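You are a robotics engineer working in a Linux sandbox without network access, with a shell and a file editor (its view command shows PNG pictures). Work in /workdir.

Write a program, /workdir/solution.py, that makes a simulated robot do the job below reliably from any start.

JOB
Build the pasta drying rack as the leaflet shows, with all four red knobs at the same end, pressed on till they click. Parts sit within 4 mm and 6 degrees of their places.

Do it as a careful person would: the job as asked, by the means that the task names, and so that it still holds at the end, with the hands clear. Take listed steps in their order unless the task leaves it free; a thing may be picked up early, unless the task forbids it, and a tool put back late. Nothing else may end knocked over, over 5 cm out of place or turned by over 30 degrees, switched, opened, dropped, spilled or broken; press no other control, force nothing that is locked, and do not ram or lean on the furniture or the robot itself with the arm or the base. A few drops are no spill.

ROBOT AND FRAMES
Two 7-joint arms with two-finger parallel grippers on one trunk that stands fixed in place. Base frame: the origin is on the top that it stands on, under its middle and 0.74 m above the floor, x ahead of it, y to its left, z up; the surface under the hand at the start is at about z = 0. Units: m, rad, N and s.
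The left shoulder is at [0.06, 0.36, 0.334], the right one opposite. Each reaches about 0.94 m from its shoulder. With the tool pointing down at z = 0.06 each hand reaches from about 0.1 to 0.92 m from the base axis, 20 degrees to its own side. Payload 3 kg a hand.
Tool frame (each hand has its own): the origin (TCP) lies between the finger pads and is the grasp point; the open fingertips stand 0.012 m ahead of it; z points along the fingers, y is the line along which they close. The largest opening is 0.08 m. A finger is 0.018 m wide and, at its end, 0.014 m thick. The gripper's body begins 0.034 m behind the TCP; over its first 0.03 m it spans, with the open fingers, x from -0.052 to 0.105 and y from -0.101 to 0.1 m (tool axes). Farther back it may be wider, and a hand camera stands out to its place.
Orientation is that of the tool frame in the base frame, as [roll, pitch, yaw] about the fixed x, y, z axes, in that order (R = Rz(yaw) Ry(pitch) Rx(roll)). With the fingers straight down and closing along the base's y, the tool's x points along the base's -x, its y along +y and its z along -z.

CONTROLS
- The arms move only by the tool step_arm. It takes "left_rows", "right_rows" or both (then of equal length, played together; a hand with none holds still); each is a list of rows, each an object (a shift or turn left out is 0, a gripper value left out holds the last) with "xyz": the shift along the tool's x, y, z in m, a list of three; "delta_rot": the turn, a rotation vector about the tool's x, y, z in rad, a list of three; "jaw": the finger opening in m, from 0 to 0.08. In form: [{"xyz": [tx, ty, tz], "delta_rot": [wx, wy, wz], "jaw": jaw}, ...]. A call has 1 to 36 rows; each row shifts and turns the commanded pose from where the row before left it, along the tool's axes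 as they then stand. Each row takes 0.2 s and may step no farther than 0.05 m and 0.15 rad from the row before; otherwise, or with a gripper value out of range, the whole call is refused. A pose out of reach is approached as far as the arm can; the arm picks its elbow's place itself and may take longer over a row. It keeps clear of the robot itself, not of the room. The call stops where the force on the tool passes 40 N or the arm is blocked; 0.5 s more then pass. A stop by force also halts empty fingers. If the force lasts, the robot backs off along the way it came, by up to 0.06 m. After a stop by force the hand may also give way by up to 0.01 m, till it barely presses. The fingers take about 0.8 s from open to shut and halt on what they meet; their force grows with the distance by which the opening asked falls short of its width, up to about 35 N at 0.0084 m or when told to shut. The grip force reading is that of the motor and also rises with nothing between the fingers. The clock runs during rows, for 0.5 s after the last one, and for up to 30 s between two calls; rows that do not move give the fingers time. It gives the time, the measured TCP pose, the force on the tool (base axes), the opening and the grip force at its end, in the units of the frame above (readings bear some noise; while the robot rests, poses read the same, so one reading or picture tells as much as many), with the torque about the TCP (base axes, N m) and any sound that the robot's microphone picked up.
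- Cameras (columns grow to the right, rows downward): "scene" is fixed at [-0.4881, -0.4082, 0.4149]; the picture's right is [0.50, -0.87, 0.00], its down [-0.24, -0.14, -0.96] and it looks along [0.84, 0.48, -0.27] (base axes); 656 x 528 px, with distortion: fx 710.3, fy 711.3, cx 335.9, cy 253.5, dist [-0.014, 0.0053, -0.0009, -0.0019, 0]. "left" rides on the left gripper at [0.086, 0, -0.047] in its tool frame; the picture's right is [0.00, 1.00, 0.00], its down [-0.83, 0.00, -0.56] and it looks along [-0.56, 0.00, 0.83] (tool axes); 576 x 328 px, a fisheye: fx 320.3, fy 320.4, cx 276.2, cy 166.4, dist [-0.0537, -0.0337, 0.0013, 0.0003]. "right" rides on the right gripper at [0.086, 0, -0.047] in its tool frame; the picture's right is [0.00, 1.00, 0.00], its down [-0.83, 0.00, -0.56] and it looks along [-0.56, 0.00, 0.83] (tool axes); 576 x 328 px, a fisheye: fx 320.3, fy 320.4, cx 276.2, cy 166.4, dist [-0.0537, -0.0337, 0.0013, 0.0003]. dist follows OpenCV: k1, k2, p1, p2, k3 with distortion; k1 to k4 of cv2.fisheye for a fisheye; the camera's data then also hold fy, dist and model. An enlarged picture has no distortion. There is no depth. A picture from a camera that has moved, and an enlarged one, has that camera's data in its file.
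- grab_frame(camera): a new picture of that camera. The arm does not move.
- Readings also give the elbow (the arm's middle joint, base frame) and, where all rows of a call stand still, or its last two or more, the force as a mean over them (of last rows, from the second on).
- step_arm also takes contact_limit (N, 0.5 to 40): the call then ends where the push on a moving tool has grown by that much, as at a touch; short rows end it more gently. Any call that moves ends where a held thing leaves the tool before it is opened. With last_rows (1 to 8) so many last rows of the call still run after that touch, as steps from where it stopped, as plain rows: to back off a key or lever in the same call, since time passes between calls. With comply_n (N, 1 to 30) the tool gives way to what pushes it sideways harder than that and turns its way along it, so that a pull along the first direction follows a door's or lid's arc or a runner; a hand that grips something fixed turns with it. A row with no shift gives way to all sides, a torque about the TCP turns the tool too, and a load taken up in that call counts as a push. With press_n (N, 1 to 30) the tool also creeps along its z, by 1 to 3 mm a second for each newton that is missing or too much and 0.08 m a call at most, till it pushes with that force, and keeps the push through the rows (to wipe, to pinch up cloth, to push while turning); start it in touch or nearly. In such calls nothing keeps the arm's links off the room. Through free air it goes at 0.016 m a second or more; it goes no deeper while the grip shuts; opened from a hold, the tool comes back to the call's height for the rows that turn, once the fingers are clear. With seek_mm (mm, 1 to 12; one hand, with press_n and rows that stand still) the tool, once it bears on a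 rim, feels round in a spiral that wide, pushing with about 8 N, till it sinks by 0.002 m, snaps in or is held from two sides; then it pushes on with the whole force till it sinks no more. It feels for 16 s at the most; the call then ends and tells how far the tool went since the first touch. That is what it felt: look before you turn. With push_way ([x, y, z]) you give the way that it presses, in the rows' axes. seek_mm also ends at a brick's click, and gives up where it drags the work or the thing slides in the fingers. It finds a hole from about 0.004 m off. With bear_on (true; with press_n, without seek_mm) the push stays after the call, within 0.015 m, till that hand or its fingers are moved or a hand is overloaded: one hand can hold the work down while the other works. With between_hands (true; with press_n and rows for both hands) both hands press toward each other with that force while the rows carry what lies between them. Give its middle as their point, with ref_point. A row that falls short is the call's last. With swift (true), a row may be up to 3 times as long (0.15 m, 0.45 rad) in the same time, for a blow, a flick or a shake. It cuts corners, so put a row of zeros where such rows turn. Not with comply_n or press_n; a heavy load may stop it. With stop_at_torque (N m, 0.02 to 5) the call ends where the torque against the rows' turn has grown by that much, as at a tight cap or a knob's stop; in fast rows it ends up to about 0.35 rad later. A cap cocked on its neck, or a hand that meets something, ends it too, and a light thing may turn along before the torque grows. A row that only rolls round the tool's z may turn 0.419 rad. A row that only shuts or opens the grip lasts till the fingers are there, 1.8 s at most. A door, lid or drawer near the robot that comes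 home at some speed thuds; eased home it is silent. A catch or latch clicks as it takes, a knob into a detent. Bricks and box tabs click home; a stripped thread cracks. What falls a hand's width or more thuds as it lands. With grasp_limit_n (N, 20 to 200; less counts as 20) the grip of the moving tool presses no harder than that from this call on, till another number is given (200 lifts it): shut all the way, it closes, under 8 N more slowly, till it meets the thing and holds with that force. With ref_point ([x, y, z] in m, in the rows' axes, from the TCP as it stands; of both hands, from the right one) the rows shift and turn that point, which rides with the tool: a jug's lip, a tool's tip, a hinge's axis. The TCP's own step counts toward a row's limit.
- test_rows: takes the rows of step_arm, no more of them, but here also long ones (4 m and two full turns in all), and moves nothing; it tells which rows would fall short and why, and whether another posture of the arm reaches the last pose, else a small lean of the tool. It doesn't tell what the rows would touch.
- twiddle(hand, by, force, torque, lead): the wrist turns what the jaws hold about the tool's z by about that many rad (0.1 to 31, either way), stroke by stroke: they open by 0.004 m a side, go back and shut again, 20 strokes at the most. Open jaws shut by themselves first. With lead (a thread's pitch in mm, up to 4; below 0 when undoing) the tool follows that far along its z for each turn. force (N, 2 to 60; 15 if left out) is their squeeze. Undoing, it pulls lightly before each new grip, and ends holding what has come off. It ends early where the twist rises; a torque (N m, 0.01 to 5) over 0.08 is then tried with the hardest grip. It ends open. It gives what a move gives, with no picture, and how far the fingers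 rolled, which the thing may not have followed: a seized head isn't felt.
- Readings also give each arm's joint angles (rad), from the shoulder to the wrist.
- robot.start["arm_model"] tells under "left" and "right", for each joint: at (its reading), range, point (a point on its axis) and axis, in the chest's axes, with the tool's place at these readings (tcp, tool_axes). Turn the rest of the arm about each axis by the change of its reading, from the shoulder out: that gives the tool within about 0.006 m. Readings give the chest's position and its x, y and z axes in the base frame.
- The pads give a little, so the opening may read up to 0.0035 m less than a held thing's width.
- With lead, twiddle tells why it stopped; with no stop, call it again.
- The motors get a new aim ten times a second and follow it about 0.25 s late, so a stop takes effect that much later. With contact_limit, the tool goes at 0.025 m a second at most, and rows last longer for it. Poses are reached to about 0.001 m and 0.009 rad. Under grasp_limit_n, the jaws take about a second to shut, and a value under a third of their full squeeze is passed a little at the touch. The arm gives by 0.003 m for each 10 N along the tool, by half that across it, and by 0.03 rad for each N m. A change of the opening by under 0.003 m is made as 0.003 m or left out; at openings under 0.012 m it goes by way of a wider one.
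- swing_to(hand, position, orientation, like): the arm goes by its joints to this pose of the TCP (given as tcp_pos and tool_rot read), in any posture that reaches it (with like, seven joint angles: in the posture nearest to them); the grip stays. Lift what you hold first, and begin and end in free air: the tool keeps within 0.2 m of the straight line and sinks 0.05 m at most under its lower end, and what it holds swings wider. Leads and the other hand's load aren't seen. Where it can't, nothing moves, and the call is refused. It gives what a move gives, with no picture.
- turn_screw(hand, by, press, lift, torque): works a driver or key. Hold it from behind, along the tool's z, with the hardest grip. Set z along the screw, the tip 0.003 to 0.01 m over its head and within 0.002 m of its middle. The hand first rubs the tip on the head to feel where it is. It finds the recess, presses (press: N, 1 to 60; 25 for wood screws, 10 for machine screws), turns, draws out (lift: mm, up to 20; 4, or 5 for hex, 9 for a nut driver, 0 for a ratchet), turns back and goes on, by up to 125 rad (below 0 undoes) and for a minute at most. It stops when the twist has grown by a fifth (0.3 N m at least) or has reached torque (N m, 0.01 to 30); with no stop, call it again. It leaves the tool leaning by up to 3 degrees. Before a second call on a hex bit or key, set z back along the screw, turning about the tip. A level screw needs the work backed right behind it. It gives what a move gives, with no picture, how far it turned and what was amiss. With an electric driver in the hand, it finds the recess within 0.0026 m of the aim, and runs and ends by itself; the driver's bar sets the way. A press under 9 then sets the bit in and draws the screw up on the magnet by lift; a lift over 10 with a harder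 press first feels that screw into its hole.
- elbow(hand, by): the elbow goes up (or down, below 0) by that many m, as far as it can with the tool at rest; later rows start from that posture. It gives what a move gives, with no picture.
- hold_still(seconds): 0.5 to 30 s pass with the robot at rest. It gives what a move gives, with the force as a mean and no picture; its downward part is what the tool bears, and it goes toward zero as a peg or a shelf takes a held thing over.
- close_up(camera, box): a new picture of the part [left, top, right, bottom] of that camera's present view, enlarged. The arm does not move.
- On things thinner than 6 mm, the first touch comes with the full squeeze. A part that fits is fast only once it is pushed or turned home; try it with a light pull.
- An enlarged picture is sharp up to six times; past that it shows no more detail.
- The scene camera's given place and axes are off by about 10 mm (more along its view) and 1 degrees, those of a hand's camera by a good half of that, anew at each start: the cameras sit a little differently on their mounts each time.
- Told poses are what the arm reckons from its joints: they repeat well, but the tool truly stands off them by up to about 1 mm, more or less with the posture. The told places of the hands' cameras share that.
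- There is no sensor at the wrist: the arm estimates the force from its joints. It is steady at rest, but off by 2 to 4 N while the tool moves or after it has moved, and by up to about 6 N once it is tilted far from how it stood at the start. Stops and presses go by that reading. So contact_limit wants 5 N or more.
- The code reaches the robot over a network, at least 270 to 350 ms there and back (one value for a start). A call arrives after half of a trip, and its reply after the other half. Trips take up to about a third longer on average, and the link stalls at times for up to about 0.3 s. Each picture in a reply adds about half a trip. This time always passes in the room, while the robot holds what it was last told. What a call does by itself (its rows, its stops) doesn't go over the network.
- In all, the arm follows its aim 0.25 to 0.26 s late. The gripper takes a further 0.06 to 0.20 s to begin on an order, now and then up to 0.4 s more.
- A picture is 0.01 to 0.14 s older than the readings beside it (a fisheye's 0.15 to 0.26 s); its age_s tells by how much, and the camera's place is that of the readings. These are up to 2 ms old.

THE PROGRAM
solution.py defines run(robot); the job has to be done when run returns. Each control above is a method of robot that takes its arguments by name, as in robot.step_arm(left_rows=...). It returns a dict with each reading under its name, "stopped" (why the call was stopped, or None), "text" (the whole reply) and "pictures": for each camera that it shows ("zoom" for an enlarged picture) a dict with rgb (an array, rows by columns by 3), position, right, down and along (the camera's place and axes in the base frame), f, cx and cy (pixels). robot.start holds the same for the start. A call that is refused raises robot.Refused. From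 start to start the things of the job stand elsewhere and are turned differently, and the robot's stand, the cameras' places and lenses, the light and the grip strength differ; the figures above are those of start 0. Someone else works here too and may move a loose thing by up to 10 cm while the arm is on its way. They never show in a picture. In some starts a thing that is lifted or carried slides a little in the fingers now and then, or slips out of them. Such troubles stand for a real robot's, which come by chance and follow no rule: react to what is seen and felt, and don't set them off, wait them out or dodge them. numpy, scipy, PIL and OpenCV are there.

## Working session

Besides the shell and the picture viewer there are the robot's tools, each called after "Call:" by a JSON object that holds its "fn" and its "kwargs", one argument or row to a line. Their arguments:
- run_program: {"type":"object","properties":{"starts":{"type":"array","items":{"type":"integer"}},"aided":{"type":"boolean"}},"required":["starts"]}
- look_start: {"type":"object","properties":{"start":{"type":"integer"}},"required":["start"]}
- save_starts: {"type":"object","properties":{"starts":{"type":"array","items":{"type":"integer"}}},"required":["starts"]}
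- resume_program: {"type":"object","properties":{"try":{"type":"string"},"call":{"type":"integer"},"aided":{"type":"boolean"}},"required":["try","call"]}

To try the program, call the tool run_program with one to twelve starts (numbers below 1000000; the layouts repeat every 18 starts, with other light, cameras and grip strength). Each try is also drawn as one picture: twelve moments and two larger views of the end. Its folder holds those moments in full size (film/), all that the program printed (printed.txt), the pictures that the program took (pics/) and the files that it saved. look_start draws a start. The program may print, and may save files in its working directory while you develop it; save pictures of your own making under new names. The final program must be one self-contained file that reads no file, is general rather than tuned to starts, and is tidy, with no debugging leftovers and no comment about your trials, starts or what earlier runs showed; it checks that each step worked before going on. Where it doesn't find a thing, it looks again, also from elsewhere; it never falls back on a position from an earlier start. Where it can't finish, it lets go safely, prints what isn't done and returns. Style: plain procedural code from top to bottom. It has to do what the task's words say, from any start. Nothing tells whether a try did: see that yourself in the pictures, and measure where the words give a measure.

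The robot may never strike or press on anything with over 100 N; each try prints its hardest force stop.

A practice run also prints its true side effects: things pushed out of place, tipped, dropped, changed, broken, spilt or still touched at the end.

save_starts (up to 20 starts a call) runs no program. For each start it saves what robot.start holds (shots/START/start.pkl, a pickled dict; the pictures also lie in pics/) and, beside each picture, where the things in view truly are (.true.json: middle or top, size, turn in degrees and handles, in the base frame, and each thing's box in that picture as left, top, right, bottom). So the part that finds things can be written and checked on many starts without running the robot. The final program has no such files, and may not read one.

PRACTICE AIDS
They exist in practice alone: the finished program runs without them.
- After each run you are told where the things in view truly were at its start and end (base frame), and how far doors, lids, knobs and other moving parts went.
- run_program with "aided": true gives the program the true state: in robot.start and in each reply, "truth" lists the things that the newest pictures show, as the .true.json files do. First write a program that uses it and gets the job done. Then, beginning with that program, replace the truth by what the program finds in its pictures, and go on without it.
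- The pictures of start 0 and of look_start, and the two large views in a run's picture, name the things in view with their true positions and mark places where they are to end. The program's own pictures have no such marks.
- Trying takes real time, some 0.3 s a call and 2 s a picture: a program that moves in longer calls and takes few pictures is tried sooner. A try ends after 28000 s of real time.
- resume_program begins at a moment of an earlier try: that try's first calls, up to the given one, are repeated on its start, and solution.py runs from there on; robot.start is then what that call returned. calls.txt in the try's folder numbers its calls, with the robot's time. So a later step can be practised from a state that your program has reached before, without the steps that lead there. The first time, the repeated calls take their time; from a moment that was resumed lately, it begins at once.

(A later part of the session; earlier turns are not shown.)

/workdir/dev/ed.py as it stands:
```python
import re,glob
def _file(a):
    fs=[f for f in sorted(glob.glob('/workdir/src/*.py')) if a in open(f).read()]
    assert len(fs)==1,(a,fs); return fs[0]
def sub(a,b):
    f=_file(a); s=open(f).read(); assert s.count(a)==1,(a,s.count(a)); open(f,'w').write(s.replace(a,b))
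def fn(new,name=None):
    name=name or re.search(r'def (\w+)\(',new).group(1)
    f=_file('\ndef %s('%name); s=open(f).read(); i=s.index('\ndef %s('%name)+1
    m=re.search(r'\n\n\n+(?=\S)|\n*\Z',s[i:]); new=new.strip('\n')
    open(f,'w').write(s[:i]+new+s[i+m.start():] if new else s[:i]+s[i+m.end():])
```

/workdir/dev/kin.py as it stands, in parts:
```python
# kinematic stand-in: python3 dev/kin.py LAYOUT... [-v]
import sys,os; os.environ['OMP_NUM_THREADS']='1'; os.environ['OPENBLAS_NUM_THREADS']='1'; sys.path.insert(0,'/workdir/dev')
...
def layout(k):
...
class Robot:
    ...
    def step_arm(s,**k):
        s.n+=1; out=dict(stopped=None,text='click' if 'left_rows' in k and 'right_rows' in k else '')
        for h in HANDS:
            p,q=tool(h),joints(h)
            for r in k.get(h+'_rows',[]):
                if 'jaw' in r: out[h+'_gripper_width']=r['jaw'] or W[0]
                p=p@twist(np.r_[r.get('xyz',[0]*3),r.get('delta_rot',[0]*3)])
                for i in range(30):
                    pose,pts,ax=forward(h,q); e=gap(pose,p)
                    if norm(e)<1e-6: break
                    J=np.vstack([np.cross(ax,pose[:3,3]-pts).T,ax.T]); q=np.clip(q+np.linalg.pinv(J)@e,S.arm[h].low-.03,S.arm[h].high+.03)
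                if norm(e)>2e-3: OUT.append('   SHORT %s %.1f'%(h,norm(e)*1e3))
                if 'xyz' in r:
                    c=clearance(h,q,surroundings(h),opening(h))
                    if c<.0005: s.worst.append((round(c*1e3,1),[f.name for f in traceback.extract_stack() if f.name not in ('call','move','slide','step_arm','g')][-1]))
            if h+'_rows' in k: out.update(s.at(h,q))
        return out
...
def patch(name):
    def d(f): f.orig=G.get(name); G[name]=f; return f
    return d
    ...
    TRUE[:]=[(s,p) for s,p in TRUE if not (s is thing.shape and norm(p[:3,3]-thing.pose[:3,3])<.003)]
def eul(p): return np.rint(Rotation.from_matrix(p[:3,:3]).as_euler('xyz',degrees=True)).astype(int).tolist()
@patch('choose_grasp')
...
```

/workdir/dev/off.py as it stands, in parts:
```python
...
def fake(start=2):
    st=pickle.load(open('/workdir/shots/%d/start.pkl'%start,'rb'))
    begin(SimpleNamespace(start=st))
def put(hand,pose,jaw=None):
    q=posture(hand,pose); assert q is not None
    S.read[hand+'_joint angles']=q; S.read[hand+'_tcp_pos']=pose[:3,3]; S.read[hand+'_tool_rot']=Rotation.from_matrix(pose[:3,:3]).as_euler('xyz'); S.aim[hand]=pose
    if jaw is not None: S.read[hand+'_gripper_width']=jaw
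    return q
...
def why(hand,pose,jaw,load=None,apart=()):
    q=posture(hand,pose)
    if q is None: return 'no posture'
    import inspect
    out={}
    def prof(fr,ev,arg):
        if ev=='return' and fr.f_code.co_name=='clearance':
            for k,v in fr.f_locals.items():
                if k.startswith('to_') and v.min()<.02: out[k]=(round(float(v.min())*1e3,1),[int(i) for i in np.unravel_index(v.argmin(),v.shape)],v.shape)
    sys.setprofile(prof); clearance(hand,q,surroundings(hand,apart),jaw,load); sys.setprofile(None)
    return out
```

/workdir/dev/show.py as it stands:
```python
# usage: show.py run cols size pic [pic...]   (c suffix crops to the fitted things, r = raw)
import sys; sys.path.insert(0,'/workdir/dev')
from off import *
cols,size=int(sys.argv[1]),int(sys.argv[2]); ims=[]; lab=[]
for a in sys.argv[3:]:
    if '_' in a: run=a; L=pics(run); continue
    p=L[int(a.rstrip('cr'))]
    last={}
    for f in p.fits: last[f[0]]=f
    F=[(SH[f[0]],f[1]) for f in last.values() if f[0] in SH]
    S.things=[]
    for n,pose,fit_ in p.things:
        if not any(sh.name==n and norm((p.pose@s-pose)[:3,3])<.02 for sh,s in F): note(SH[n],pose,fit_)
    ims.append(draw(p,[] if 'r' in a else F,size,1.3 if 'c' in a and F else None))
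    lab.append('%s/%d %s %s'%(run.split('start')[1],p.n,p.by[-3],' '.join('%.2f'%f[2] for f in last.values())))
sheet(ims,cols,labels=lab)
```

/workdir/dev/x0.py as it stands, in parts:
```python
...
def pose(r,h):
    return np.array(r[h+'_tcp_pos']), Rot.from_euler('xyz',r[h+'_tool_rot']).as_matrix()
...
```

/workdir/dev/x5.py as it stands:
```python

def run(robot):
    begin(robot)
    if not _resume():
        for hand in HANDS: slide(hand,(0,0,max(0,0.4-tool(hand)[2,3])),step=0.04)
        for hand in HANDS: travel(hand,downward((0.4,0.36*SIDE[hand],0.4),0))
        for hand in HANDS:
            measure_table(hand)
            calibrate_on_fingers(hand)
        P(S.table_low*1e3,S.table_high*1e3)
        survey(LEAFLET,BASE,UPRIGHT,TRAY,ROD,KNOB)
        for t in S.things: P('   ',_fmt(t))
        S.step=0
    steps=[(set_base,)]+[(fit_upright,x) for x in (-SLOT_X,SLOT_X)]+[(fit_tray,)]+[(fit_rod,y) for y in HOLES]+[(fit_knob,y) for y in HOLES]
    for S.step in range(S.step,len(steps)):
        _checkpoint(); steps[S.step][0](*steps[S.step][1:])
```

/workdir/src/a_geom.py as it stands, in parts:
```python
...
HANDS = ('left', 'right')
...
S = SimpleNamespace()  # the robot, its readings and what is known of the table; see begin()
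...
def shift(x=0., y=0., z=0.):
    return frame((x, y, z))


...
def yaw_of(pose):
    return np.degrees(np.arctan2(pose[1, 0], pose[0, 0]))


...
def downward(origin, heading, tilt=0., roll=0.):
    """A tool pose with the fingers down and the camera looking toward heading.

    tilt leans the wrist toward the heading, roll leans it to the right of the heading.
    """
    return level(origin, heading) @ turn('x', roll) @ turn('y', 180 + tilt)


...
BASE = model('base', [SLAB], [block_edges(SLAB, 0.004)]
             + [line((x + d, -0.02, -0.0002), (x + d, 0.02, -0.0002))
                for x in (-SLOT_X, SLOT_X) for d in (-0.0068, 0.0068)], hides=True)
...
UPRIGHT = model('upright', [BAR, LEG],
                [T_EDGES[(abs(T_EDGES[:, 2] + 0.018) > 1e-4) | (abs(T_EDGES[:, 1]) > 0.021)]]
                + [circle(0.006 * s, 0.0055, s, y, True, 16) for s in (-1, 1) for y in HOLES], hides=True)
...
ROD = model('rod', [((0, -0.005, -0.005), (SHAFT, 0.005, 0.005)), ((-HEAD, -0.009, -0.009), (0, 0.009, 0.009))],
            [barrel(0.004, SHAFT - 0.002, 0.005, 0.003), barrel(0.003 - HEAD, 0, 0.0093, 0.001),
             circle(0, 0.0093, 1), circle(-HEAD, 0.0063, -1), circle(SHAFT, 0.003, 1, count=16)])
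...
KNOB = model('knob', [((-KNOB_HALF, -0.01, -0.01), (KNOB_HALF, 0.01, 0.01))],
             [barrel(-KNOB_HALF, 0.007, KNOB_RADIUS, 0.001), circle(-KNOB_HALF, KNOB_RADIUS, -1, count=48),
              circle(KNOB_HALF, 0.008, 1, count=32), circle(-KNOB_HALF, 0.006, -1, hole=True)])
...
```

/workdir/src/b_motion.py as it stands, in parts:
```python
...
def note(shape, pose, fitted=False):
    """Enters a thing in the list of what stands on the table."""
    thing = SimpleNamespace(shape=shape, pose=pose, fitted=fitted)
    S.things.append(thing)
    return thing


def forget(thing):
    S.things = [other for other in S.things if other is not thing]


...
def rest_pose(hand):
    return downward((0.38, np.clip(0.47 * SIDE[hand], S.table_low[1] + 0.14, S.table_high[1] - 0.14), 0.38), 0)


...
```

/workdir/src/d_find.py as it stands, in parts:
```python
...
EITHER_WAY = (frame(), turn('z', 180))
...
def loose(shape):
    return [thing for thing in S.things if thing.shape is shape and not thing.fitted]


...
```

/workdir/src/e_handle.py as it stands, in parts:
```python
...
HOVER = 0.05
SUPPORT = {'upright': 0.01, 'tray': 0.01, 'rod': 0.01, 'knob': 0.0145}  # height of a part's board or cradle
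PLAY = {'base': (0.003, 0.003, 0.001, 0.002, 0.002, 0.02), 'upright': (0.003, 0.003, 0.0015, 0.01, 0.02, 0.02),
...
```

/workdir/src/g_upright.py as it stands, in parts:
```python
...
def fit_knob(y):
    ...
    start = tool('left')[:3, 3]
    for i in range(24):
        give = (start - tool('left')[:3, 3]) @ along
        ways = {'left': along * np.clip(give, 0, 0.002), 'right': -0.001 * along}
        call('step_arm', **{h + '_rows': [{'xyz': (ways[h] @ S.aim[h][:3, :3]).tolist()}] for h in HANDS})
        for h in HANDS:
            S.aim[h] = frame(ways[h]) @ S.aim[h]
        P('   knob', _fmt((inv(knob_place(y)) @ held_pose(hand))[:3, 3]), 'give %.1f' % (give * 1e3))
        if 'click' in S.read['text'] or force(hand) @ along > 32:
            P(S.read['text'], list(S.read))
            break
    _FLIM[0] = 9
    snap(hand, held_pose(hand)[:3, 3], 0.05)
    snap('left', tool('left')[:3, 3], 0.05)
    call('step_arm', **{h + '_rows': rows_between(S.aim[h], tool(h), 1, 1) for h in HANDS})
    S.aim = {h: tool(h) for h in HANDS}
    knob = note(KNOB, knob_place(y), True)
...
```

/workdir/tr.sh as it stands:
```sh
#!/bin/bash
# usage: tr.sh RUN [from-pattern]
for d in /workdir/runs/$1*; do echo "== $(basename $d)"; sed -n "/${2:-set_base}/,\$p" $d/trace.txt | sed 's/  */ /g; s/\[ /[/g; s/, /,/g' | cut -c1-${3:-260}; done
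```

View /workdir/runs/022_start26/film.png

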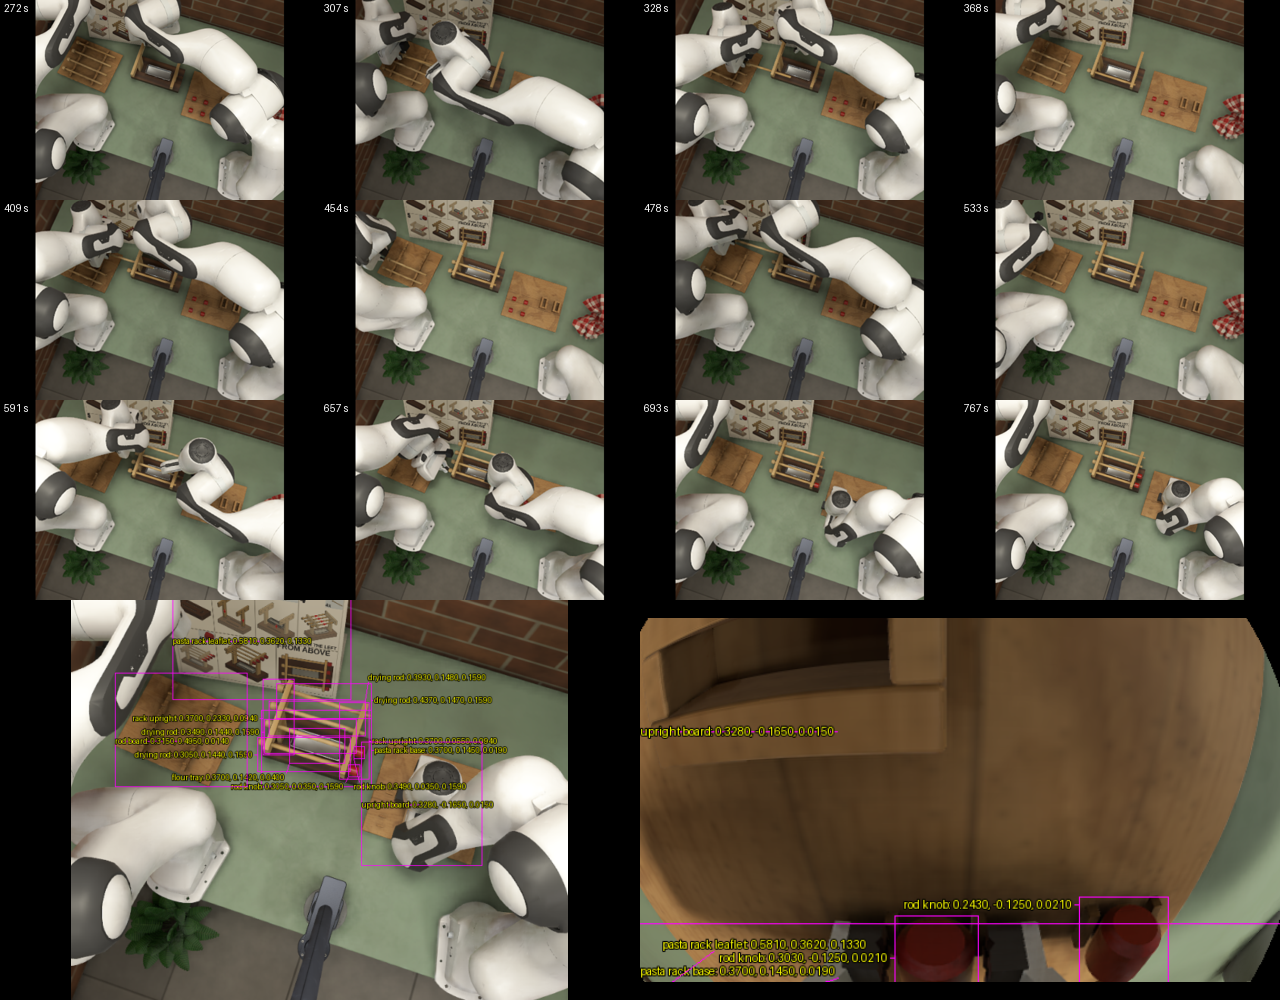

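```bash
cd /workdir && ./tr.sh 022 "CHECKPOINT 311" 220 | head -120; grep -n "" runs/022_start26/calls.txt | sed -n '1,3p;305,316p' | cut -c1-160
```

```text
== 022_start26
CHECKPOINT 311
#311 600.5s > fit_knob [-0.066]
#312 604.6s > examine [right,knobT[303.7,-65.2,21.0][0.0,0.0,-90.6]]
 locate knob [40,41] T[302.8,-65.0,20.0][-0.0,0.0,-90.0] d [-0. 0.2 -0.2 0. 0.6 -0.4] q 0.98
 #316 610.6s examine -> knobT[302.8,-65.0,20.0][-0.0,0.0,-90.0]
 #316 610.6s choose_grasp -> [T[2.0,-0.0,7.5][180.0,0.0,-0.0],0.022,0.031,T[0.0,0.0,0.0][0.0,0.0,0.0]]
 locate knob [42] T[302.9,-64.9,20.4][0.0,0.0,-90.1] d [-0.1 0. 0.4 0. 0.2 -1.5] q 1.00
 locate upright [43] T[369.9,54.2,159.8][0.0,-0.0,-91.0] d [0. 0. -0. -0. 0.1 0. ] q 0.83
 locate knob [44] T[303.6,-24.4,161.0][-0.0,-1.0,-89.8] d [3.2 -0.1 0.6 -0.4 -18.4 5.3] q 0.83
 #334 638.6s step_arm l F[0.6 0.9 2.2] M[0.17,0.31,-0.03] p[304.4,271.5,159.6] w0.0 r F[0.7 0.6 -0.5] M[0.0,-0.03,-0.12] p[304.4,27.8,166.3] w20.7
 knob [11.5,0.5,0.2] give 0.0
 #335 639.6s step_arm l F[0.6 0.9 2.1] M[0.16,0.32,-0.03] p[304.4,271.5,159.6] w0.0 r F[1.2 0.3 -0.2] M[0.09,0.01,-0.1] p[304.0,28.7,166.2] w20.7
 knob [10.6,0.1,0.1] give 0.0
 #336 640.7s step_arm l F[0.6 0.9 2.1] M[0.16,0.33,-0.04] p[304.4,271.5,159.6] w0.0 r F[1.3 0.1 -0.3] M[0.08,0.0,-0.08] p[304.7,29.9,166.2] w20.7
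 knob [9.4,0.8,0.1] give 0.0
 #337 641.7s step_arm l F[0.6 0.9 2.1] M[0.15,0.32,-0.03] p[304.4,271.5,159.6] w0.0 r F[1.3 0.6 0.1] M[0.04,0.03,-0.08] p[304.4,30.9,166.3] w20.7
 knob [8.4,0.5,0.2] give 0.0
 #338 642.7s step_arm l F[0.6 0.9 2.1] M[0.16,0.32,-0.03] p[304.4,271.5,159.6] w0.0 r F[1.4 0.3 0.2] M[0.1,0.01,-0.11] p[304.0,31.8,166.0] w20.7
 knob [7.5,0.1,-0.1] give 0.0
 #339 643.8s step_arm l F[0.7 0.9 2.1] M[0.17,0.33,-0.04] p[304.4,271.4,159.6] w0.0 r F[1. 0.7 0.6] M[0.0,0.0,-0.06] p[304.7,32.9,166.0] w20.7
 knob [6.4,0.8,-0.1] give 0.0
 #340 644.8s step_arm l F[0.7 1.8 1.9] M[0.15,0.31,-0.03] p[304.4,271.7,159.7] w0.0 r F[0.9 -0.3 0.7] M[0.03,0.03,-0.04] p[304.2,33.5,166.1] w20.7
 knob [5.8,0.3,-0.0] give -0.1
 #341 645.9s step_arm l F[0.7 3.3 1.9] M[0.16,0.32,-0.04] p[304.6,271.9,159.9] w0.0 r F[0.9 -1.7 0.7] M[0.01,0.0,-0.03] p[303.9,34.0,165.9] w20.7
 knob [5.3,0.0,-0.2] give 0.2
 #342 647.0s step_arm l F[0.3 5.2 1.8] M[0.11,0.22,-0.08] p[304.9,272.1,160.4] w0.0 r F[0.7 -4.2 1.6] M[-0.01,0.05,0.03] p[304.4,34.3,166.0] w20.7
 knob [5.0,0.5,-0.1] give 0.4
 #343 648.0s step_arm l F[0.1 8.1 1.8] M[0.09,0.21,-0.14] p[305.1,272.1,160.6] w0.0 r F[0.2 -7.6 2.1] M[0.0,0.07,-0.01] p[304.6,34.4,165.9] w20.7
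 knob [4.9,0.7,-0.2] give 0.6
 #344 649.1s step_arm l F[0.1 9.4 1.7] M[0.12,0.18,-0.16] p[305.1,272.5,160.7] w0.0 r F[0.9 -8.8 0.9] M[-0.04,0.03,-0.01] p[304.7,34.8,166.1] w20.7
 knob [4.5,0.8,-0.0] give 0.6
 #345 650.3s step_arm l F[0.2 13.6 1.5] M[0.11,0.17,-0.16] p[305.0,272.8,160.3] w0.0 r F[0.4 -13.6 3.7] M[-0.04,0.06,0.0] p[304.6,35.1,165.7] w20.7
 knob [4.2,0.7,-0.4] give 1.0
 #346 651.4s step_arm ['heard: snap'] l F[0.3 14.3 1.7] M[0.12,0.21,-0.2] p[305.7,271.9,160.9] w0.0 r F[-0.4 -13.8 3.5] M[-0.05,0.01,0.03] p[304.1,35.0,166.1] w20.7
 knob [4.4,0.2,-0.0] give 1.3
 #347 652.4s step_arm l F[0.2 18.3 1.8] M[0.21,0.25,-0.14] p[305.8,272.0,160.8] w0.0 r F[-1.6 -18.3 5. ] M[-0.06,0.02,0.08] p[304.6,35.2,166.2] w20.7
 knob [4.2,0.7,0.1] give 0.4
 #348 653.4s step_arm l F[0. 19.9 1.7] M[0.19,0.22,-0.14] p[305.9,272.4,160.9] w0.0 r F[-1.3 -19.8 5.2] M[-0.07,0.02,0.05] p[304.5,35.6,166.2] w20.7
 knob [3.8,0.6,0.1] give 0.5
 #349 654.5s step_arm l F[-0.2 21.8 1.8] M[0.16,0.2,-0.06] p[305.7,272.2,161.1] w0.0 r F[-1.3 -22. 5.9] M[-0.06,0.02,0.06] p[304.4,35.4,166.2] w20.7
 knob [4.0,0.5,0.1] give 0.9
 #350 655.5s step_arm l F[-0.3 24.8 2. ] M[0.19,0.18,-0.02] p[306.1,272.1,161.4] w0.0 r F[-2.4 -25.4 6.8] M[-0.14,0.01,0.04] p[304.7,35.8,166.1] w20.7
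 knob [3.6,0.8,-0.0] give 0.7
 #351 656.5s step_arm l F[-0.3 25.3 2. ] M[0.19,0.19,-0.01] p[306.1,272.2,161.4] w0.0 r F[-2.6 -26.1 6.3] M[-0.18,-0.02,0.07] p[304.4,36.7,166.0] w20.7
 knob [2.7,0.5,-0.1] give 0.6
 #352 657.6s step_arm l F[-0.2 26.9 2. ] M[0.1,0.25,-0.07] p[306.6,271.4,161.7] w0.0 r F[-2.3 -28. 6.7] M[-0.1,-0.05,0.06] p[304.5,37.8,165.4] w20.9
 knob [1.6,0.6,-0.7] give 0.7
 #353 658.7s step_arm l F[-0.1 27.5 2.1] M[0.13,0.25,-0.06] p[306.4,271.7,161.4] w0.0 r F[-1.6 -28.8 5.8] M[-0.12,-0.06,0.08] p[304.5,38.5,165.6] w20.7
 knob [0.9,0.5,-0.5] give -0.1
 #354 659.8s step_arm l F[-0.1 27.9 2.1] M[0.14,0.25,-0.06] p[306.4,271.8,161.5] w0.0 r F[-1.9 -29.1 5.9] M[-0.11,-0.1,0.08] p[304.5,39.0,165.5] w20.7
 knob [0.4,0.5,-0.6] give 0.2
 #355 660.9s step_arm l F[-0.2 28. 2.1] M[0.14,0.25,-0.05] p[306.4,271.8,161.5] w0.0 r F[-1.9 -29.4 5.8] M[-0.11,-0.09,0.05] p[304.4,39.5,165.3] w20.7
 knob [-0.1,0.4,-0.8] give 0.3
 #356 662.0s step_arm l F[-0.7 28.2 1.9] M[0.18,0.11,-0.02] p[306.5,271.2,161.7] w0.0 r F[-1.4 -29.3 5.4] M[-0.07,-0.11,0.04] p[304.5,40.9,164.8] w20.9
 knob [-1.5,0.5,-1.3] give 0.3
 #357 663.0s step_arm l F[-0.6 28.1 2. ] M[0.19,0.1,-0.03] p[306.5,271.1,161.6] w0.0 r F[-1.3 -29.1 4.2] M[-0.08,-0.09,0.04] p[304.6,41.1,164.9] w20.7
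 knob [-1.7,0.6,-1.2] give -0.3
 locate upright [47] T[370.4,55.5,160.5][0.1,-0.5,-90.6] d [0. -0. 0. 0.1 -0.4 -0.6] q 0.76
 locate knob [47] T[304.9,38.7,159.5][0.0,-0.1,-90.2] d [-0. 0.1 0. 0. 0.4 -0.6] q 0.57
knob T[17.5,-65.3,-1.0][-0.0,0.4,0.3]
 #367 675.8s fit_knob -> None
CHECKPOINT 367
#367 675.8s > fit_knob [-0.022]
#367 675.8s > examine [right,knobT[243.8,-65.3,21.0][0.0,-0.0,-90.5]]
 locate knob [48,49] T[242.7,-65.1,20.2][-0.0,0.0,-89.9] d [-0. 0.2 -0.1 0. 0.4 5.1] q 0.98
 #371 683.1s examine -> knobT[242.7,-65.1,20.2][-0.0,0.0,-89.9]
 #371 683.1s choose_grasp -> [T[2.0,-0.0,7.5][180.0,0.0,-0.0],0.022,0.031,T[0.0,0.0,0.0][0.0,0.0,0.0]]
 locate knob [50] T[242.8,-64.8,20.6][-0.0,0.0,-90.0] d [-0.3 0. 0.4 0. 0.2 -1.3] q 0.97
 locate upright [51] T[369.8,55.9,159.9][0.2,-0.8,-91.2] d [1.1 -0. 0.3 -1.2 8.6 8.8] q 0.69
 locate knob [52] T[348.9,-25.1,161.8][0.1,-1.6,-89.5] d [3. 0.2 1.7 0.2 -22.9 6.2] q 0.88
 #390 712.9s step_arm l F[-1. 4.1 3.3] M[0.11,0.14,-0.1] p[348.3,272.2,160.1] w0.0 r F[0.3 -1.6 1.2] M[-0.14,-0.11,-0.1] p[347.9,26.9,165.9] w20.7
 knob [12.6,0.4,0.6] give 0.0
 #391 713.9s step_arm l F[-1.2 1.3 2.5] M[-0.08,0.11,0.0] p[348.9,270.5,160.4] w0.0 r F[1.3 1. 0.7] M[-0.03,-0.14,-0.15] p[347.0,29.3,165.7] w20.7
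 knob [10.2,-0.5,0.4] give 0.7
 #392 715.0s step_arm l F[-1.1 1.1 2.5] M[-0.06,0.12,0.0] p[348.9,270.7,160.5] w0.0 r F[1.3 0.6 1.5] M[-0.03,-0.06,-0.18] p[347.9,30.3,165.9] w20.7
 knob [9.2,0.4,0.6] give -1.0
 #393 716.1s step_arm l F[-1.1 1.1 2.4] M[-0.07,0.12,0.0] p[348.9,270.6,160.5] w0.0 r F[1.5 0.6 1.5] M[-0.03,-0.05,-0.18] p[347.8,30.2,165.9] w20.7
 knob [9.3,0.3,0.6] give -0.8
 #394 717.1s step_arm l F[-1.1 1.2 2.5] M[-0.06,0.11,0.0] p[348.9,270.7,160.5] w0.0 r F[1.1 0.1 2.8] M[-0.02,-0.08,-0.13] p[347.7,31.8,166.0] w20.7
 knob [7.7,0.2,0.7] give -0.9
 #395 718.1s step_arm l F[-1.1 1.6 2.5] M[-0.06,0.11,0.0] p[348.9,270.8,160.5] w0.0 r F[0.8 -0.5 2.3] M[-0.06,-0.05,-0.11] p[348.2,32.8,166.2] w20.7
 knob [6.7,0.7,0.9] give -0.8
 #396 719.3s step_arm l F[-1. 3. 2.3] M[-0.09,0.14,-0.02] p[348.8,271.1,160.6] w0.0 r F[0.6 -2.5 3.9] M[-0.03,-0.07,-0.07] p[347.8,33.3,165.8] w20.7
 knob [6.2,0.3,0.5] give -0.7
 #397 720.4s step_arm l F[-1. 3.7 2.3] M[-0.1,0.13,-0.02] p[348.8,271.2,160.7] w0.0 r F[1. -3. 2.6] M[-0.05,-0.08,-0.08] p[347.5,33.4,165.9] w20.7
 knob [6.2,-0.0,0.6] give -0.4
 #398 721.4s step_arm l F[-1. 5.5 2.5] M[-0.1,0.12,-0.05] p[348.9,271.7,160.6] w0.0 r F[0.6 -5.1 3. ] M[-0.06,-0.05,-0.08] p[347.9,34.3,166.0] w20.7
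 knob [5.3,0.3,0.7] give -0.3
 #399 722.4s step_arm l F[-1.1 6.6 2.4] M[-0.1,0.12,-0.04] p[349.0,272.1,160.6] w0.0 r F[0.2 -6.1 3.4] M[-0.07,-0.08,-0.07] p[348.1,34.7,166.1] w20.7
 knob [4.9,0.5,0.8] give 0.2
 #400 723.5s step_arm l F[-1.1 9.3 2.9] M[-0.12,0.05,0.04] p[349.0,272.5,160.2] w0.0 r F[0.1 -8.9 4. ] M[-0.07,-0.08,-0.08] p[348.2,35.1,166.0] w20.7
 knob [4.5,0.6,0.7] give 0.6
 #401 724.5s step_arm l F[-1.1 12.1 2.8] M[-0.22,0.05,0.09] p[348.5,272.5,160.8] w0.0 r F[-0.1 -11.7 5.1] M[-0.06,-0.07,-0.06] p[348.1,35.3,165.9] w20.7
 knob [4.3,0.5,0.6] give 1.0
 #402 725.6s step_arm l F[-1.2 14.2 2.8] M[-0.22,0.04,0.1] p[348.6,272.3,160.6] w0.0 r F[-0.2 -13.6 5.2] M[-0.07,-0.08,-0.07] p[348.0,35.1,165.9] w20.7
 knob [4.5,0.4,0.6] give 1.0
 #403 726.7s step_arm l F[-0.4 17.6 3.2] M[-0.08,0.06,-0.03] p[349.5,272.1,161.0] w0.0 r F[-1.6 -17.1 7.3] M[-0.07,-0.11,-0.03] p[348.5,35.1,165.9] w20.7
 knob [4.5,0.9,0.6] give 0.8
 #404 727.8s step_arm l F[-0.4 19. 3.1] M[-0.09,0.05,-0.03] p[349.5,272.5,161.1] w0.0 r F[-1.3 -19. 6.8] M[-0.06,-0.08,-0.03] p[348.4,35.5,165.9] w20.7
 knob [4.1,0.8,0.6] give 0.6
 #405 728.8s step_arm l F[-0.3 22. 3.2] M[-0.07,0.09,-0.02] p[349.7,272.4,161.2] w0.0 r F[-1.7 -22.4 7.4] M[-0.04,-0.12,-0.03] p[348.4,35.5,165.9] w20.7
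 knob [4.1,0.8,0.6] give 1.0
 #406 729.8s step_arm ['heard: snap'] l F[0.2 24.1 2.7] M[-0.06,0.12,-0.03] p[349.3,272.2,161.5] w0.0 r F[-1.4 -24.5 8.3] M[-0.1,-0.07,-0.02] p[348.1,36.1,166.4] w20.7
 knob [3.5,0.5,1.1] give 0.9
 #407 730.9s step_arm l F[-0.1 26. 2.8] M[-0.08,0.19,-0.04] p[349.7,271.5,162.0] w0.0 r F[-0.8 -26.1 6.7] M[-0.11,-0.07,-0.04] p[348.0,36.2,166.2] w20.7
 knob [3.4,0.4,0.9] give 0.7
 #408 732.0s step_arm l F[-0.1 26.7 2.8] M[-0.08,0.19,-0.04] p[349.7,271.7,162.0] w0.0 r F[-1.7 -27.1 7.6] M[-0.08,-0.1,0.01] p[348.6,37.2,166.1] w20.7
 knob [2.4,1.0,0.8] give 0.0
 #409 733.0s step_arm l F[0. 27.3 2.8] M[-0.08,0.2,-0.04] p[349.7,271.9,162.0] w0.0 r F[-0.9 -28. 7.6] M[-0.05,-0.1,0.01] p[348.4,37.7,166.0] w20.7
 knob [1.9,0.8,0.7] give 0.2
 #410 734.1s step_arm l F[0. 28.2 2.8] M[-0.07,0.19,-0.05] p[349.6,272.2,161.9] w0.0 r F[-1.9 -29.4 7.4] M[-0.01,-0.17,0.02] p[348.6,39.1,165.8] w20.7
 knob [0.5,1.0,0.5] give 0.4
 #411 735.1s step_arm l F[0.1 28.8 2.8] M[-0.12,0.23,-0.02] p[350.2,271.6,161.3] w0.0 r F[-1.8 -29.6 7.2] M[-0.02,-0.18,0.01] p[348.6,39.0,165.6] w20.7
 knob [0.6,1.0,0.3] give 0.7
 #412 736.2s step_arm l F[0.1 28.1 2.7] M[-0.12,0.23,-0.02] p[350.2,271.4,161.3] w0.0 r F[-1. -27.8 5.8] M[-0.09,-0.12,0.05] p[348.7,40.7,165.3] w20.9
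 knob [-1.1,1.1,-0.0] give 0.1
 #413 737.3s step_arm l F[-0.1 29.3 2.7] M[-0.11,0.17,0.01] p[350.2,271.8,161.3] w0.0 r F[-0.3 -29.5 6.3] M[-0.06,-0.14,0.09] p[348.4,41.5,165.2] w20.7
 knob [-1.9,0.8,-0.1] give -0.1
 locate upright [55] T[374.0,54.9,159.6][1.1,0.4,-90.8] d [-0. -0.2 -0.1 6.4 1.6 -0.3] q 0.78
1:1 0.9 s step_arm
2:2 2.5 s step_arm
3:3 4.3 s swing_to
305:305 594.3 s step_arm
306:306 594.6 s close_up
307:307 596.1 s step_arm
308:308 597.5 s step_arm
309:309 598.8 s step_arm
310:310 600.5 s step_arm
311:311 600.9 s close_up
312:312 604.6 s swing_to
313:313 606.6 s swing_to
314:314 606.9 s close_up
315:315 610.6 s swing_to
316:316 611.0 s close_up
```

```bash
cd /workdir && cat dev/kinx.py 2>/dev/null; python3 - <<'X'
import sys; sys.path.insert(0,'dev')
import kin
from kin import *
fake(2)
for h in HANDS: print(h,S.arm[h].low,S.arm[h].high,'\n',S.arm[h].points,'\n',S.arm[h].axes)
for k in range(18):
    th,U,R,yh,xh=layout(k)
    f=lambda p:'(%d,%d,%d°)'%(p[0,3]*1e3,p[1,3]*1e3,yaw_of(p))
    print(k,'leaf',f(th[0][1]),'base',f(th[1][1]),'tray',f(th[2][1]),'U',f(U),'R',f(R),'yh %.2f'%yh,'heads',[f(p)[:-5] for s,p in th if s is ROD][::3],'knobs',[tuple(np.rint(p[:2,3]*1e3).astype(int).tolist()) for s,p in th if s is KNOB][::3])
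X
```

```text
left [-2.822 -1.688 -2.822  0.145 -2.822 -0.536 -3.608] [2.822 1.688 2.822 2.997 2.822 3.084 2.037] 
 [[0.06  0.36  0.   ]
 [0.06  0.36  0.   ]
 [0.097 0.342 0.313]
 [0.167 0.299 0.303]
 [0.482 0.104 0.173]
 [0.482 0.104 0.173]
 [0.557 0.058 0.066]] 
 [[ 0.     0.    -1.   ]
 [ 0.444  0.896  0.   ]
 [-0.117  0.058 -0.991]
 [ 0.521  0.853 -0.012]
 [-0.725  0.45   0.521]
 [ 0.527  0.85  -0.001]
 [ 0.     0.001  1.   ]]
right [-2.822 -1.688 -2.822  0.145 -2.822 -0.536 -3.608] [2.822 1.688 2.822 2.997 2.822 3.084 2.037] 
 [[ 0.06  -0.36   0.   ]
 [ 0.06  -0.36   0.   ]
 [-0.071 -0.356  0.287]
 [ 0.004 -0.356  0.322]
 [ 0.377 -0.36   0.198]
 [ 0.377 -0.36   0.198]
 [ 0.465 -0.361  0.091]] 
 [[ 0.     0.     1.   ]
 [ 0.029  1.     0.   ]
 [-0.415  0.012  0.91 ]
 [ 0.005  1.    -0.011]
 [ 0.861 -0.01  -0.508]
 [ 0.011  1.    -0.002]
 [-0.    -0.002 -1.   ]]
0 leaf (451,350,-95°) base (238,144,61°) tray (372,-82,171°) U (278,-165,-90°) R (271,514,-88°) yh 0.78 heads ['(192,606,', '(342,611,'] knobs [(193, -65), (253, -125)]
1 leaf (500,356,-90°) base (352,95,-175°) tray (425,-42,167°) U (376,-166,-74°) R (307,470,-113°) yh 0.78 heads ['(275,586,-', '(413,528,-'] knobs [(267, -93), (341, -134)]
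2 leaf (486,259,-88°) base (237,-5,51°) tray (393,-261,-94°) U (319,-318,-94°) R (315,348,-102°) yh 0.63 heads ['(261,456,-', '(408,425,-'] knobs [(241, -212), (297, -276)]
3 leaf (510,231,-89°) base (229,-7,-105°) tray (403,-280,160°) U (303,-318,-89°) R (331,337,-83°) yh 0.63 heads ['(245,422,', '(394,440,'] knobs [(216, -219), (277, -278)]
4 leaf (447,317,-90°) base (256,103,174°) tray (424,-93,-141°) U (339,-197,-86°) R (304,420,-89°) yh 0.73 heads ['(227,513,', '(377,516,'] knobs [(247, -103), (311, -159)]
5 leaf (500,489,-85°) base (337,195,-99°) tray (442,-21,-126°) U (328,-115,-90°) R (320,555,-96°) yh 0.83 heads ['(255,657,', '(404,641,'] knobs [(243, -15), (303, -75)]
6 leaf (483,333,-86°) base (243,104,42°) tray (418,-160,-132°) U (344,-208,-78°) R (301,428,-78°) yh 0.73 heads ['(207,505,', '(354,536,'] knobs [(240, -128), (312, -174)]
7 leaf (471,312,-84°) base (258,34,0°) tray (434,-143,45°) U (323,-205,-93°) R (317,337,-88°) yh 0.73 heads ['(238,430,', '(388,435,'] knobs [(243, -101), (300, -164)]
8 leaf (485,347,-82°) base (291,128,93°) tray (430,-101,-125°) U (328,-165,-90°) R (315,495,-95°) yh 0.78 heads ['(248,596,', '(397,583,'] knobs [(243, -65), (303, -125)]
9 leaf (478,364,-91°) base (191,157,-166°) tray (404,-114,83°) U (345,-163,-107°) R (325,430,-100°) yh 0.78 heads ['(267,536,-', '(415,510,-'] knobs [(293, -43), (333, -117)]
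10 leaf (457,433,-90°) base (136,159,180°) tray (354,-48,-121°) U (270,-169,-89°) R (269,479,-85°) yh 0.78 heads ['(186,567,', '(335,580,'] knobs [(183, -71), (244, -129)]
11 leaf (513,428,-91°) base (317,150,-97°) tray (429,-99,-33°) U (317,-153,-89°) R (326,466,-75°) yh 0.78 heads ['(228,538,', '(373,577,'] knobs [(230, -54), (291, -113)]
12 leaf (511,300,-88°) base (246,94,-175°) tray (432,-103,-49°) U (325,-213,-86°) R (332,359,-81°) yh 0.73 heads ['(243,441,', '(391,464,'] knobs [(233, -119), (297, -175)]
13 leaf (478,192,-89°) base (241,-17,144°) tray (408,-242,-24°) U (326,-304,-85°) R (329,296,-92°) yh 0.63 heads ['(257,393,', '(407,388,'] knobs [(233, -212), (298, -266)]
14 leaf (489,350,-91°) base (256,154,14°) tray (430,-68,-90°) U (408,-157,-72°) R (313,411,-80°) yh 0.78 heads ['(222,491,', '(370,517,'] knobs [(296, -88), (372, -127)]
15 leaf (501,307,-93°) base (339,-20,0°) tray (432,-208,-73°) U (333,-256,-100°) R (330,384,-74°) yh 0.68 heads ['(231,455,', '(376,496,'] knobs [(268, -143), (316, -213)]
16 leaf (506,266,-92°) base (228,-6,-1°) tray (445,-198,-14°) U (383,-317,-84°) R (318,332,-117°) yh 0.63 heads ['(294,451,-', '(428,383,-'] knobs [(288, -226), (354, -280)]
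17 leaf (448,351,-95°) base (215,112,165°) tray (411,-115,-107°) U (304,-213,-94°) R (297,391,-89°) yh 0.73 heads ['(220,484,', '(370,487,'] knobs [(226, -107), (282, -171)]
```

```bash
cd /workdir && python3 - <<'X'
s=open('dev/kin.py').read()
s=s.replace("text='click' if","text='heard: snap' if")
s=s.replace("def eul(p)","""@patch('put_down')
def _pd(hand,place):
    sh=S.held[hand].shape; _pd.orig(hand,place); TRUE.append((sh,place))
def eul(p)""")
open('dev/kin.py','w').write(s)
import sys; sys.path.insert(0,'dev')
from ed import *
sub("'knob': 0.0145}","'knob': 0.0155}")
sub("'click' in S.read","'snap' in S.read")
X
time python3 dev/kin.py 2>&1 | cut -c1-600
```

```text
0: 32s 371 calls base [345. 130.] {'close_on': -0.0, 'steer': -0.8, 'fit_knob': -0.1}
   r u[0,20,90][0,0,0] r u[0,30,90][0,0,0] r t[0,0,0][0,0,180] l r[0,-10,0][30,0,0] l r[0,-10,0][20,0,0] l r[0,-10,0][10,0,0] l r[0,-10,0][10,0,0] r k[0,0,180][0,0,0] r k[0,0,180][0,0,0] l k[0,0,180][0,0,0] r k[0,0,180][0,0,0] l k[0,0,180][0,0,0] r k[0,0,180][0,0,0]
1: 28s 337 calls base [370. 150.] {'steer': -0.8, 'fit_knob': -0.1}
   r u[0,0,90][0,0,0] r u[0,0,90][0,0,0] r t[0,0,180][0,0,0] l r[0,-10,0][20,0,0] l r[0,-10,0][10,0,0] l r[0,-10,0][10,0,0] l r[0,-10,0][10,0,0] r k[0,0,180][0,0,0] r k[0,0,180][0,0,0] r k[0,0,180][0,0,0] l k[0,0,0][0,0,0] r k[0,0,180][0,0,0]
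2: 21s 229 calls base [370.  25.] {'steer': -0.8}
   r u[0,20,90][0,0,0] r u[0,20,90][0,0,0] r t[0,0,0][0,0,180] l r[10,-10,-2][30,0,0] l r[0,-10,0][10,0,0] l r[0,-20,0][0,0,0] l r[-11,-20,4][0,0,0] SETBACK the knob lies where it cannot be taken ['fit_knob','fetch','rehandle']
3: 18s 163 calls base [370.  30.] {'steer': -0.8}
   r u[0,20,90][0,0,0] r u[0,20,90][0,0,0] r t[0,0,0][0,0,180] l r[0,-10,0][20,0,0] l r[0,-10,0][10,0,0] l r[0,30,180][0,0,0] SETBACK the way to the rod is blocked ['fit_rod','fetch','pick','_co','close_on','require']
4: 29s 346 calls base [350. 115.] {'steer': -1.9, 'travel': -8.1, 'fit_knob': -0.1}
   r u[0,10,90][0,0,0] r u[0,10,90][0,0,0] r t[0,0,0][0,0,180] l r[0,30,180][30,0,0] l r[0,-10,0][10,0,0] l r[0,-20,0][0,0,0] l r[0,30,180][0,0,0] r k[0,0,180][0,0,0] r k[0,0,180][0,0,0] r k[0,0,180][0,0,0] l k[0,0,180][0,0,0] r k[0,0,180][0,0,0]
5: 29s 328 calls base [370. 205.] {'steer': -0.8, 'fit_knob': -0.1}
   r u[0,0,90][0,0,0] r u[0,10,90][0,0,0] r t[0,0,0][0,0,180] l r[0,-10,0][20,0,0] l r[0,-10,0][10,0,0] l r[0,-10,0][10,0,0] l r[0,-10,0][10,0,0] r k[0,0,180][0,0,0] r k[0,0,180][0,0,0] r k[0,0,180][0,0,0] r k[0,0,180][0,0,0]
6: 32s 354 calls base [370. 120.] {'steer': -0.8, 'fit_knob': -0.1}
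   r u[0,0,90][0,0,0] r u[0,0,-90][0,0,0] r t[0,0,0][0,0,180] l r[0,-10,0][20,0,0] l r[0,-10,0][10,0,0] l r[0,-20,0][0,0,0] l r[12,29,-174][0,0,0] r k[0,0,180][0,0,0] r k[0,0,180][0,0,0] l k[0,0,0][0,0,0] r k[0,0,180][0,0,0] l k[0,0,0][0,0,0] r k[0,0,180][0,0,0]
7: 31s 350 calls base [415.  70.] {'steer': 0.2, 'fit_knob': -0.1}
   r u[0,10,90][0,0,0] r u[0,20,90][0,0,0] r t[0,0,0][0,0,180] l r[10,-10,-2][20,0,0] l r[0,-10,0][10,0,0] l r[0,30,180][0,0,0] l r[0,45,180][-50,0,0] r k[0,0,180][0,0,0] r k[0,0,180][0,0,0] r k[0,0,180][0,0,0] l k[0,0,0][0,0,0] r k[0,0,180][0,0,0]
8: 29s 342 calls base [370. 140.] {'steer': -0.8, 'fit_knob': -0.1}
   r u[0,10,90][0,0,0] r u[0,10,90][0,0,0] r t[0,0,0][0,0,180] l r[0,-10,0][20,0,0] l r[0,-10,0][10,0,0] l r[0,-10,0][10,0,0] l r[0,-10,0][10,0,0] r k[0,0,180][0,0,0] r k[0,0,180][0,0,0] r k[0,0,180][0,0,0] l k[0,0,180][0,0,0] r k[0,0,180][0,0,0]
9: 26s 328 calls base [390. 135.] {'steer': -0.8, 'fit_knob': -0.1}
   r u[0,0,90][0,0,0] r u[0,20,90][0,0,0] r t[0,0,0][0,0,180] l r[10,-10,-2][30,0,0] l r[0,-10,0][10,0,0] l r[0,-10,0][10,0,0] l r[0,-10,0][10,0,0] r k[0,0,180][0,0,0] r k[0,0,180][0,0,0] r k[0,0,180][0,0,0] r k[0,0,180][0,0,0]
10: 32s 361 calls base [360. 175.] {'close_on': -0.0, 'steer': -0.8, 'fit_knob': -0.1}
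   r u[0,20,90][0,0,0] r u[0,30,90][0,0,0] r t[0,0,0][0,0,180] l r[0,-10,0][20,0,0] l r[0,-10,0][10,0,0] l r[0,-10,0][10,0,0] l r[0,-20,0][0,0,0] r k[0,0,180][0,0,0] r k[0,0,180][0,0,0] l k[0,0,0][0,0,0] r k[0,0,180][0,0,0] l k[0,0,0][0,0,0] r k[0,0,180][0,0,0]
11: 29s 342 calls base [370. 150.] {'steer': -0.8, 'fit_knob': -0.1}
   r u[0,10,90][0,0,0] r u[0,10,90][0,0,0] r t[0,0,0][0,0,180] l r[0,-10,0][20,0,0] l r[0,-10,0][10,0,0] l r[0,-10,0][10,0,0] l r[0,30,180][0,0,0] r k[0,0,180][0,0,0] r k[0,0,180][0,0,0] r k[0,0,180][0,0,0] l k[0,0,180][0,0,0] r k[0,0,180][0,0,0]
12: 24s 255 calls base [305.  70.] {'steer': -32.8, 'travel': -41.5, 'fit_knob': -0.1}
   r u[0,10,90][0,0,0] r u[0,10,90][0,0,0] r t[0,0,0][0,0,180] l r[0,-10,0][40,0,0] l r[0,-10,0][30,0,0] l r[0,30,180][10,0,0] l r[0,45,180][0,0,0] r k[0,0,180][0,0,0] SETBACK the knob lies where it cannot be taken ['fit_knob','fetch','rehandle']
13: 21s 198 calls base [370.  -0.] {'steer': -0.8}
   r u[0,10,90][0,0,0] r u[0,20,90][0,0,0] r t[0,0,0][0,0,180] l r[10,-10,-2][30,0,0] l r[0,-10,0][10,0,0] l r[0,30,180][0,0,0] SETBACK the rod lies where it cannot be taken ['fit_rod','fetch','rehandle']
14: 29s 322 calls base [345. 130.] {'steer': -0.8, 'fit_knob': -0.1}
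   r u[0,0,90][0,0,0] r u[0,0,90][0,0,0] r t[0,0,0][0,0,180] l r[0,-10,0][30,0,0] l r[0,-10,0][20,0,0] l r[0,-20,0][0,0,0] l r[0,45,180][0,0,0] r k[0,0,180][0,0,0] r k[0,0,180][0,0,0] r k[0,0,180][0,0,0] r k[0,0,180][0,0,0]
15: 21s 197 calls base [370.  60.] {'steer': -0.8}
   r u[0,20,90][0,0,0] r u[0,20,90][0,0,0] r t[0,0,0][0,0,180] l r[0,-10,0][20,0,0] l r[0,-10,0][10,0,0] l r[0,30,180][0,0,0] SETBACK the rod lies where it cannot be taken ['fit_rod','fetch','rehandle']
16: 30s 341 calls base [370.  -0.] {'steer': -0.8, 'fit_knob': -0.1}
      SHORT right 3.2 r u[0,0,90][0,0,0] r u[0,0,90][0,0,0] r t[0,0,0][0,0,180] l r[0,-10,0][20,0,0] l r[0,-10,0][10,0,0] l r[0,-10,0][10,0,0] l r[0,-20,0][0,0,0] r k[0,0,180][0,0,0] l k[0,0,0][0,0,0] r k[0,0,180][0,0,0] l k[0,0,180][0,0,0] r k[0,0,180][0,0,0] SETBACK the knob lies where it cannot be taken ['fit_knob','fetch','rehandle']
17: 33s 381 calls base [345. 105.] {'steer': -0.8, 'fit_knob': -0.1}
   r u[0,20,90][0,0,0] r u[0,20,90][0,0,0] r t[0,0,180][0,0,0] l r[0,-10,0][30,0,0] l r[0,-10,0][20,0,0] l r[0,30,180][0,0,0] l r[12,29,-174][0,0,0] r k[0,0,180][0,0,0] l k[0,0,180][0,0,0] r k[0,0,180][0,0,0] l k[0,0,180][0,0,0] r k[0,0,180][0,0,0] l k[0,0,180][0,0,0] r k[0,0,180][0,0,0]
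real	4m11.352s
user	7m41.886s
sys	0m3.314s
```

```bash
cd /workdir && cat > tmp/t1.py <<'X'
import sys; sys.path.insert(0,'dev')
import kin
from kin import *
def setup(k):
    fake(k); th,U,R,yh,xh=layout(k); S.table_high[:2]=xh,yh; S.table_low[1]=yh-1.388
    for s,p in th: note(s,p)
    for h in HANDS: put(h,rest_pose(h),0.03)
for k in (2,12,16):
    setup(k)
    for t in loose(UPRIGHT)+loose(BASE): forget(t)
    for t in loose(KNOB):
        print(k,t.pose[:2,3])
        for hand in HANDS:
          for tilt in (0,15,30):
            g=downward((0.002,0,0),180,tilt)@shift(z=-.0075)@EITHER_WAY[1]
            print('   ',hand,tilt,why(hand,shift(z=.05)@t.pose@g,.031,apart=[t]),why(hand,t.pose@g,.031,apart=[t]))
X
python3 tmp/t1.py | sed "s/'to_bounds': ([^)]*))//g; s/'to_things': (1[0-9][^)]*))//g" | awk '/^[0-9]/{printf "\n%s",$0;next}{printf "%s",$0}' | sed 's/  */ /g; s/no posture/X/g; s/{[, ]*}/ok/g' | cut -c1-330; python3 dev/show.py 3 420 022_start26 40r 41r 42r
```

```text
2 [ 0.241 -0.212] left 0 ok ok left 15 ok ok left 30 ok ok right 0 X X right 15 X ok right 30 ok ok
2 [ 0.301 -0.216] left 0 ok ok left 15 ok ok left 30 ok ok right 0 X X right 15 X X right 30 ok ok
2 [ 0.237 -0.272] left 0 {'to_other': (-25.0, [9, 924], (35, 930))} {, 'to_other': (4.5, [9, 924], (35, 930)), } left 15 {'to_other': (5.8, [9, 924], (35, 930))} ok left 30 {'to_other': (1.5, [9, 924], (35, 930))} ok right 0 X ok right 15 X X right 30 X ok
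2 [ 0.297 -0.276] left 0 {'to_other': (3.0, [9, 924], (35, 930))} ok left 15 ok ok left 30 {'to_other': (18.8, [9, 924], (35, 930))} ok right 0 X X right 15 X X right 30 X X
12 [ 0.233 -0.119] left 0 ok ok left 15 ok ok left 30 ok ok right 0 X ok right 15 ok ok right 30 ok ok
12 [ 0.293 -0.115] left 0 ok ok left 15 ok ok left 30 ok ok right 0 X ok right 15 ok ok right 30 ok ok
12 [ 0.237 -0.179] left 0 ok ok left 15 ok ok left 30 ok ok right 0 X X right 15 X ok right 30 ok ok
12 [ 0.297 -0.175] left 0 ok ok left 15 ok ok left 30 ok ok right 0 X ok right 15 X X right 30 ok ok
16 [ 0.288 -0.226] left 0 ok ok left 15 ok ok left 30 ok ok right 0 X X right 15 X X right 30 X X
16 [ 0.348 -0.22 ] left 0 ok {'to_things': (4.3, [10, 853], (33, 930)), } left 15 ok {'to_things': (5.4, [10, 853], (33, 930)), } left 30 ok {'to_things': (3.9, [10, 865], (33, 930)), } right 0 ok {'to_things': (4.3, [10, 853], (33, 930)), } right 15 X {'to_things': (5.4, [10, 853], (33, 930)), } right 30 X X
16 [ 0.294 -0.286] left 0 {'to_other': (-2.8, [9, 924], (35, 930))} ok left 15 {'to_other': (19.7, [9, 924], (35, 930))} ok left 30 ok ok right 0 X X right 15 X X right 30 X X
16 [ 0.354 -0.28 ] left 0 ok ok left 15 ok ok left 30 ok ok right 0 X ok right 15 X ok right 30 X X
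```

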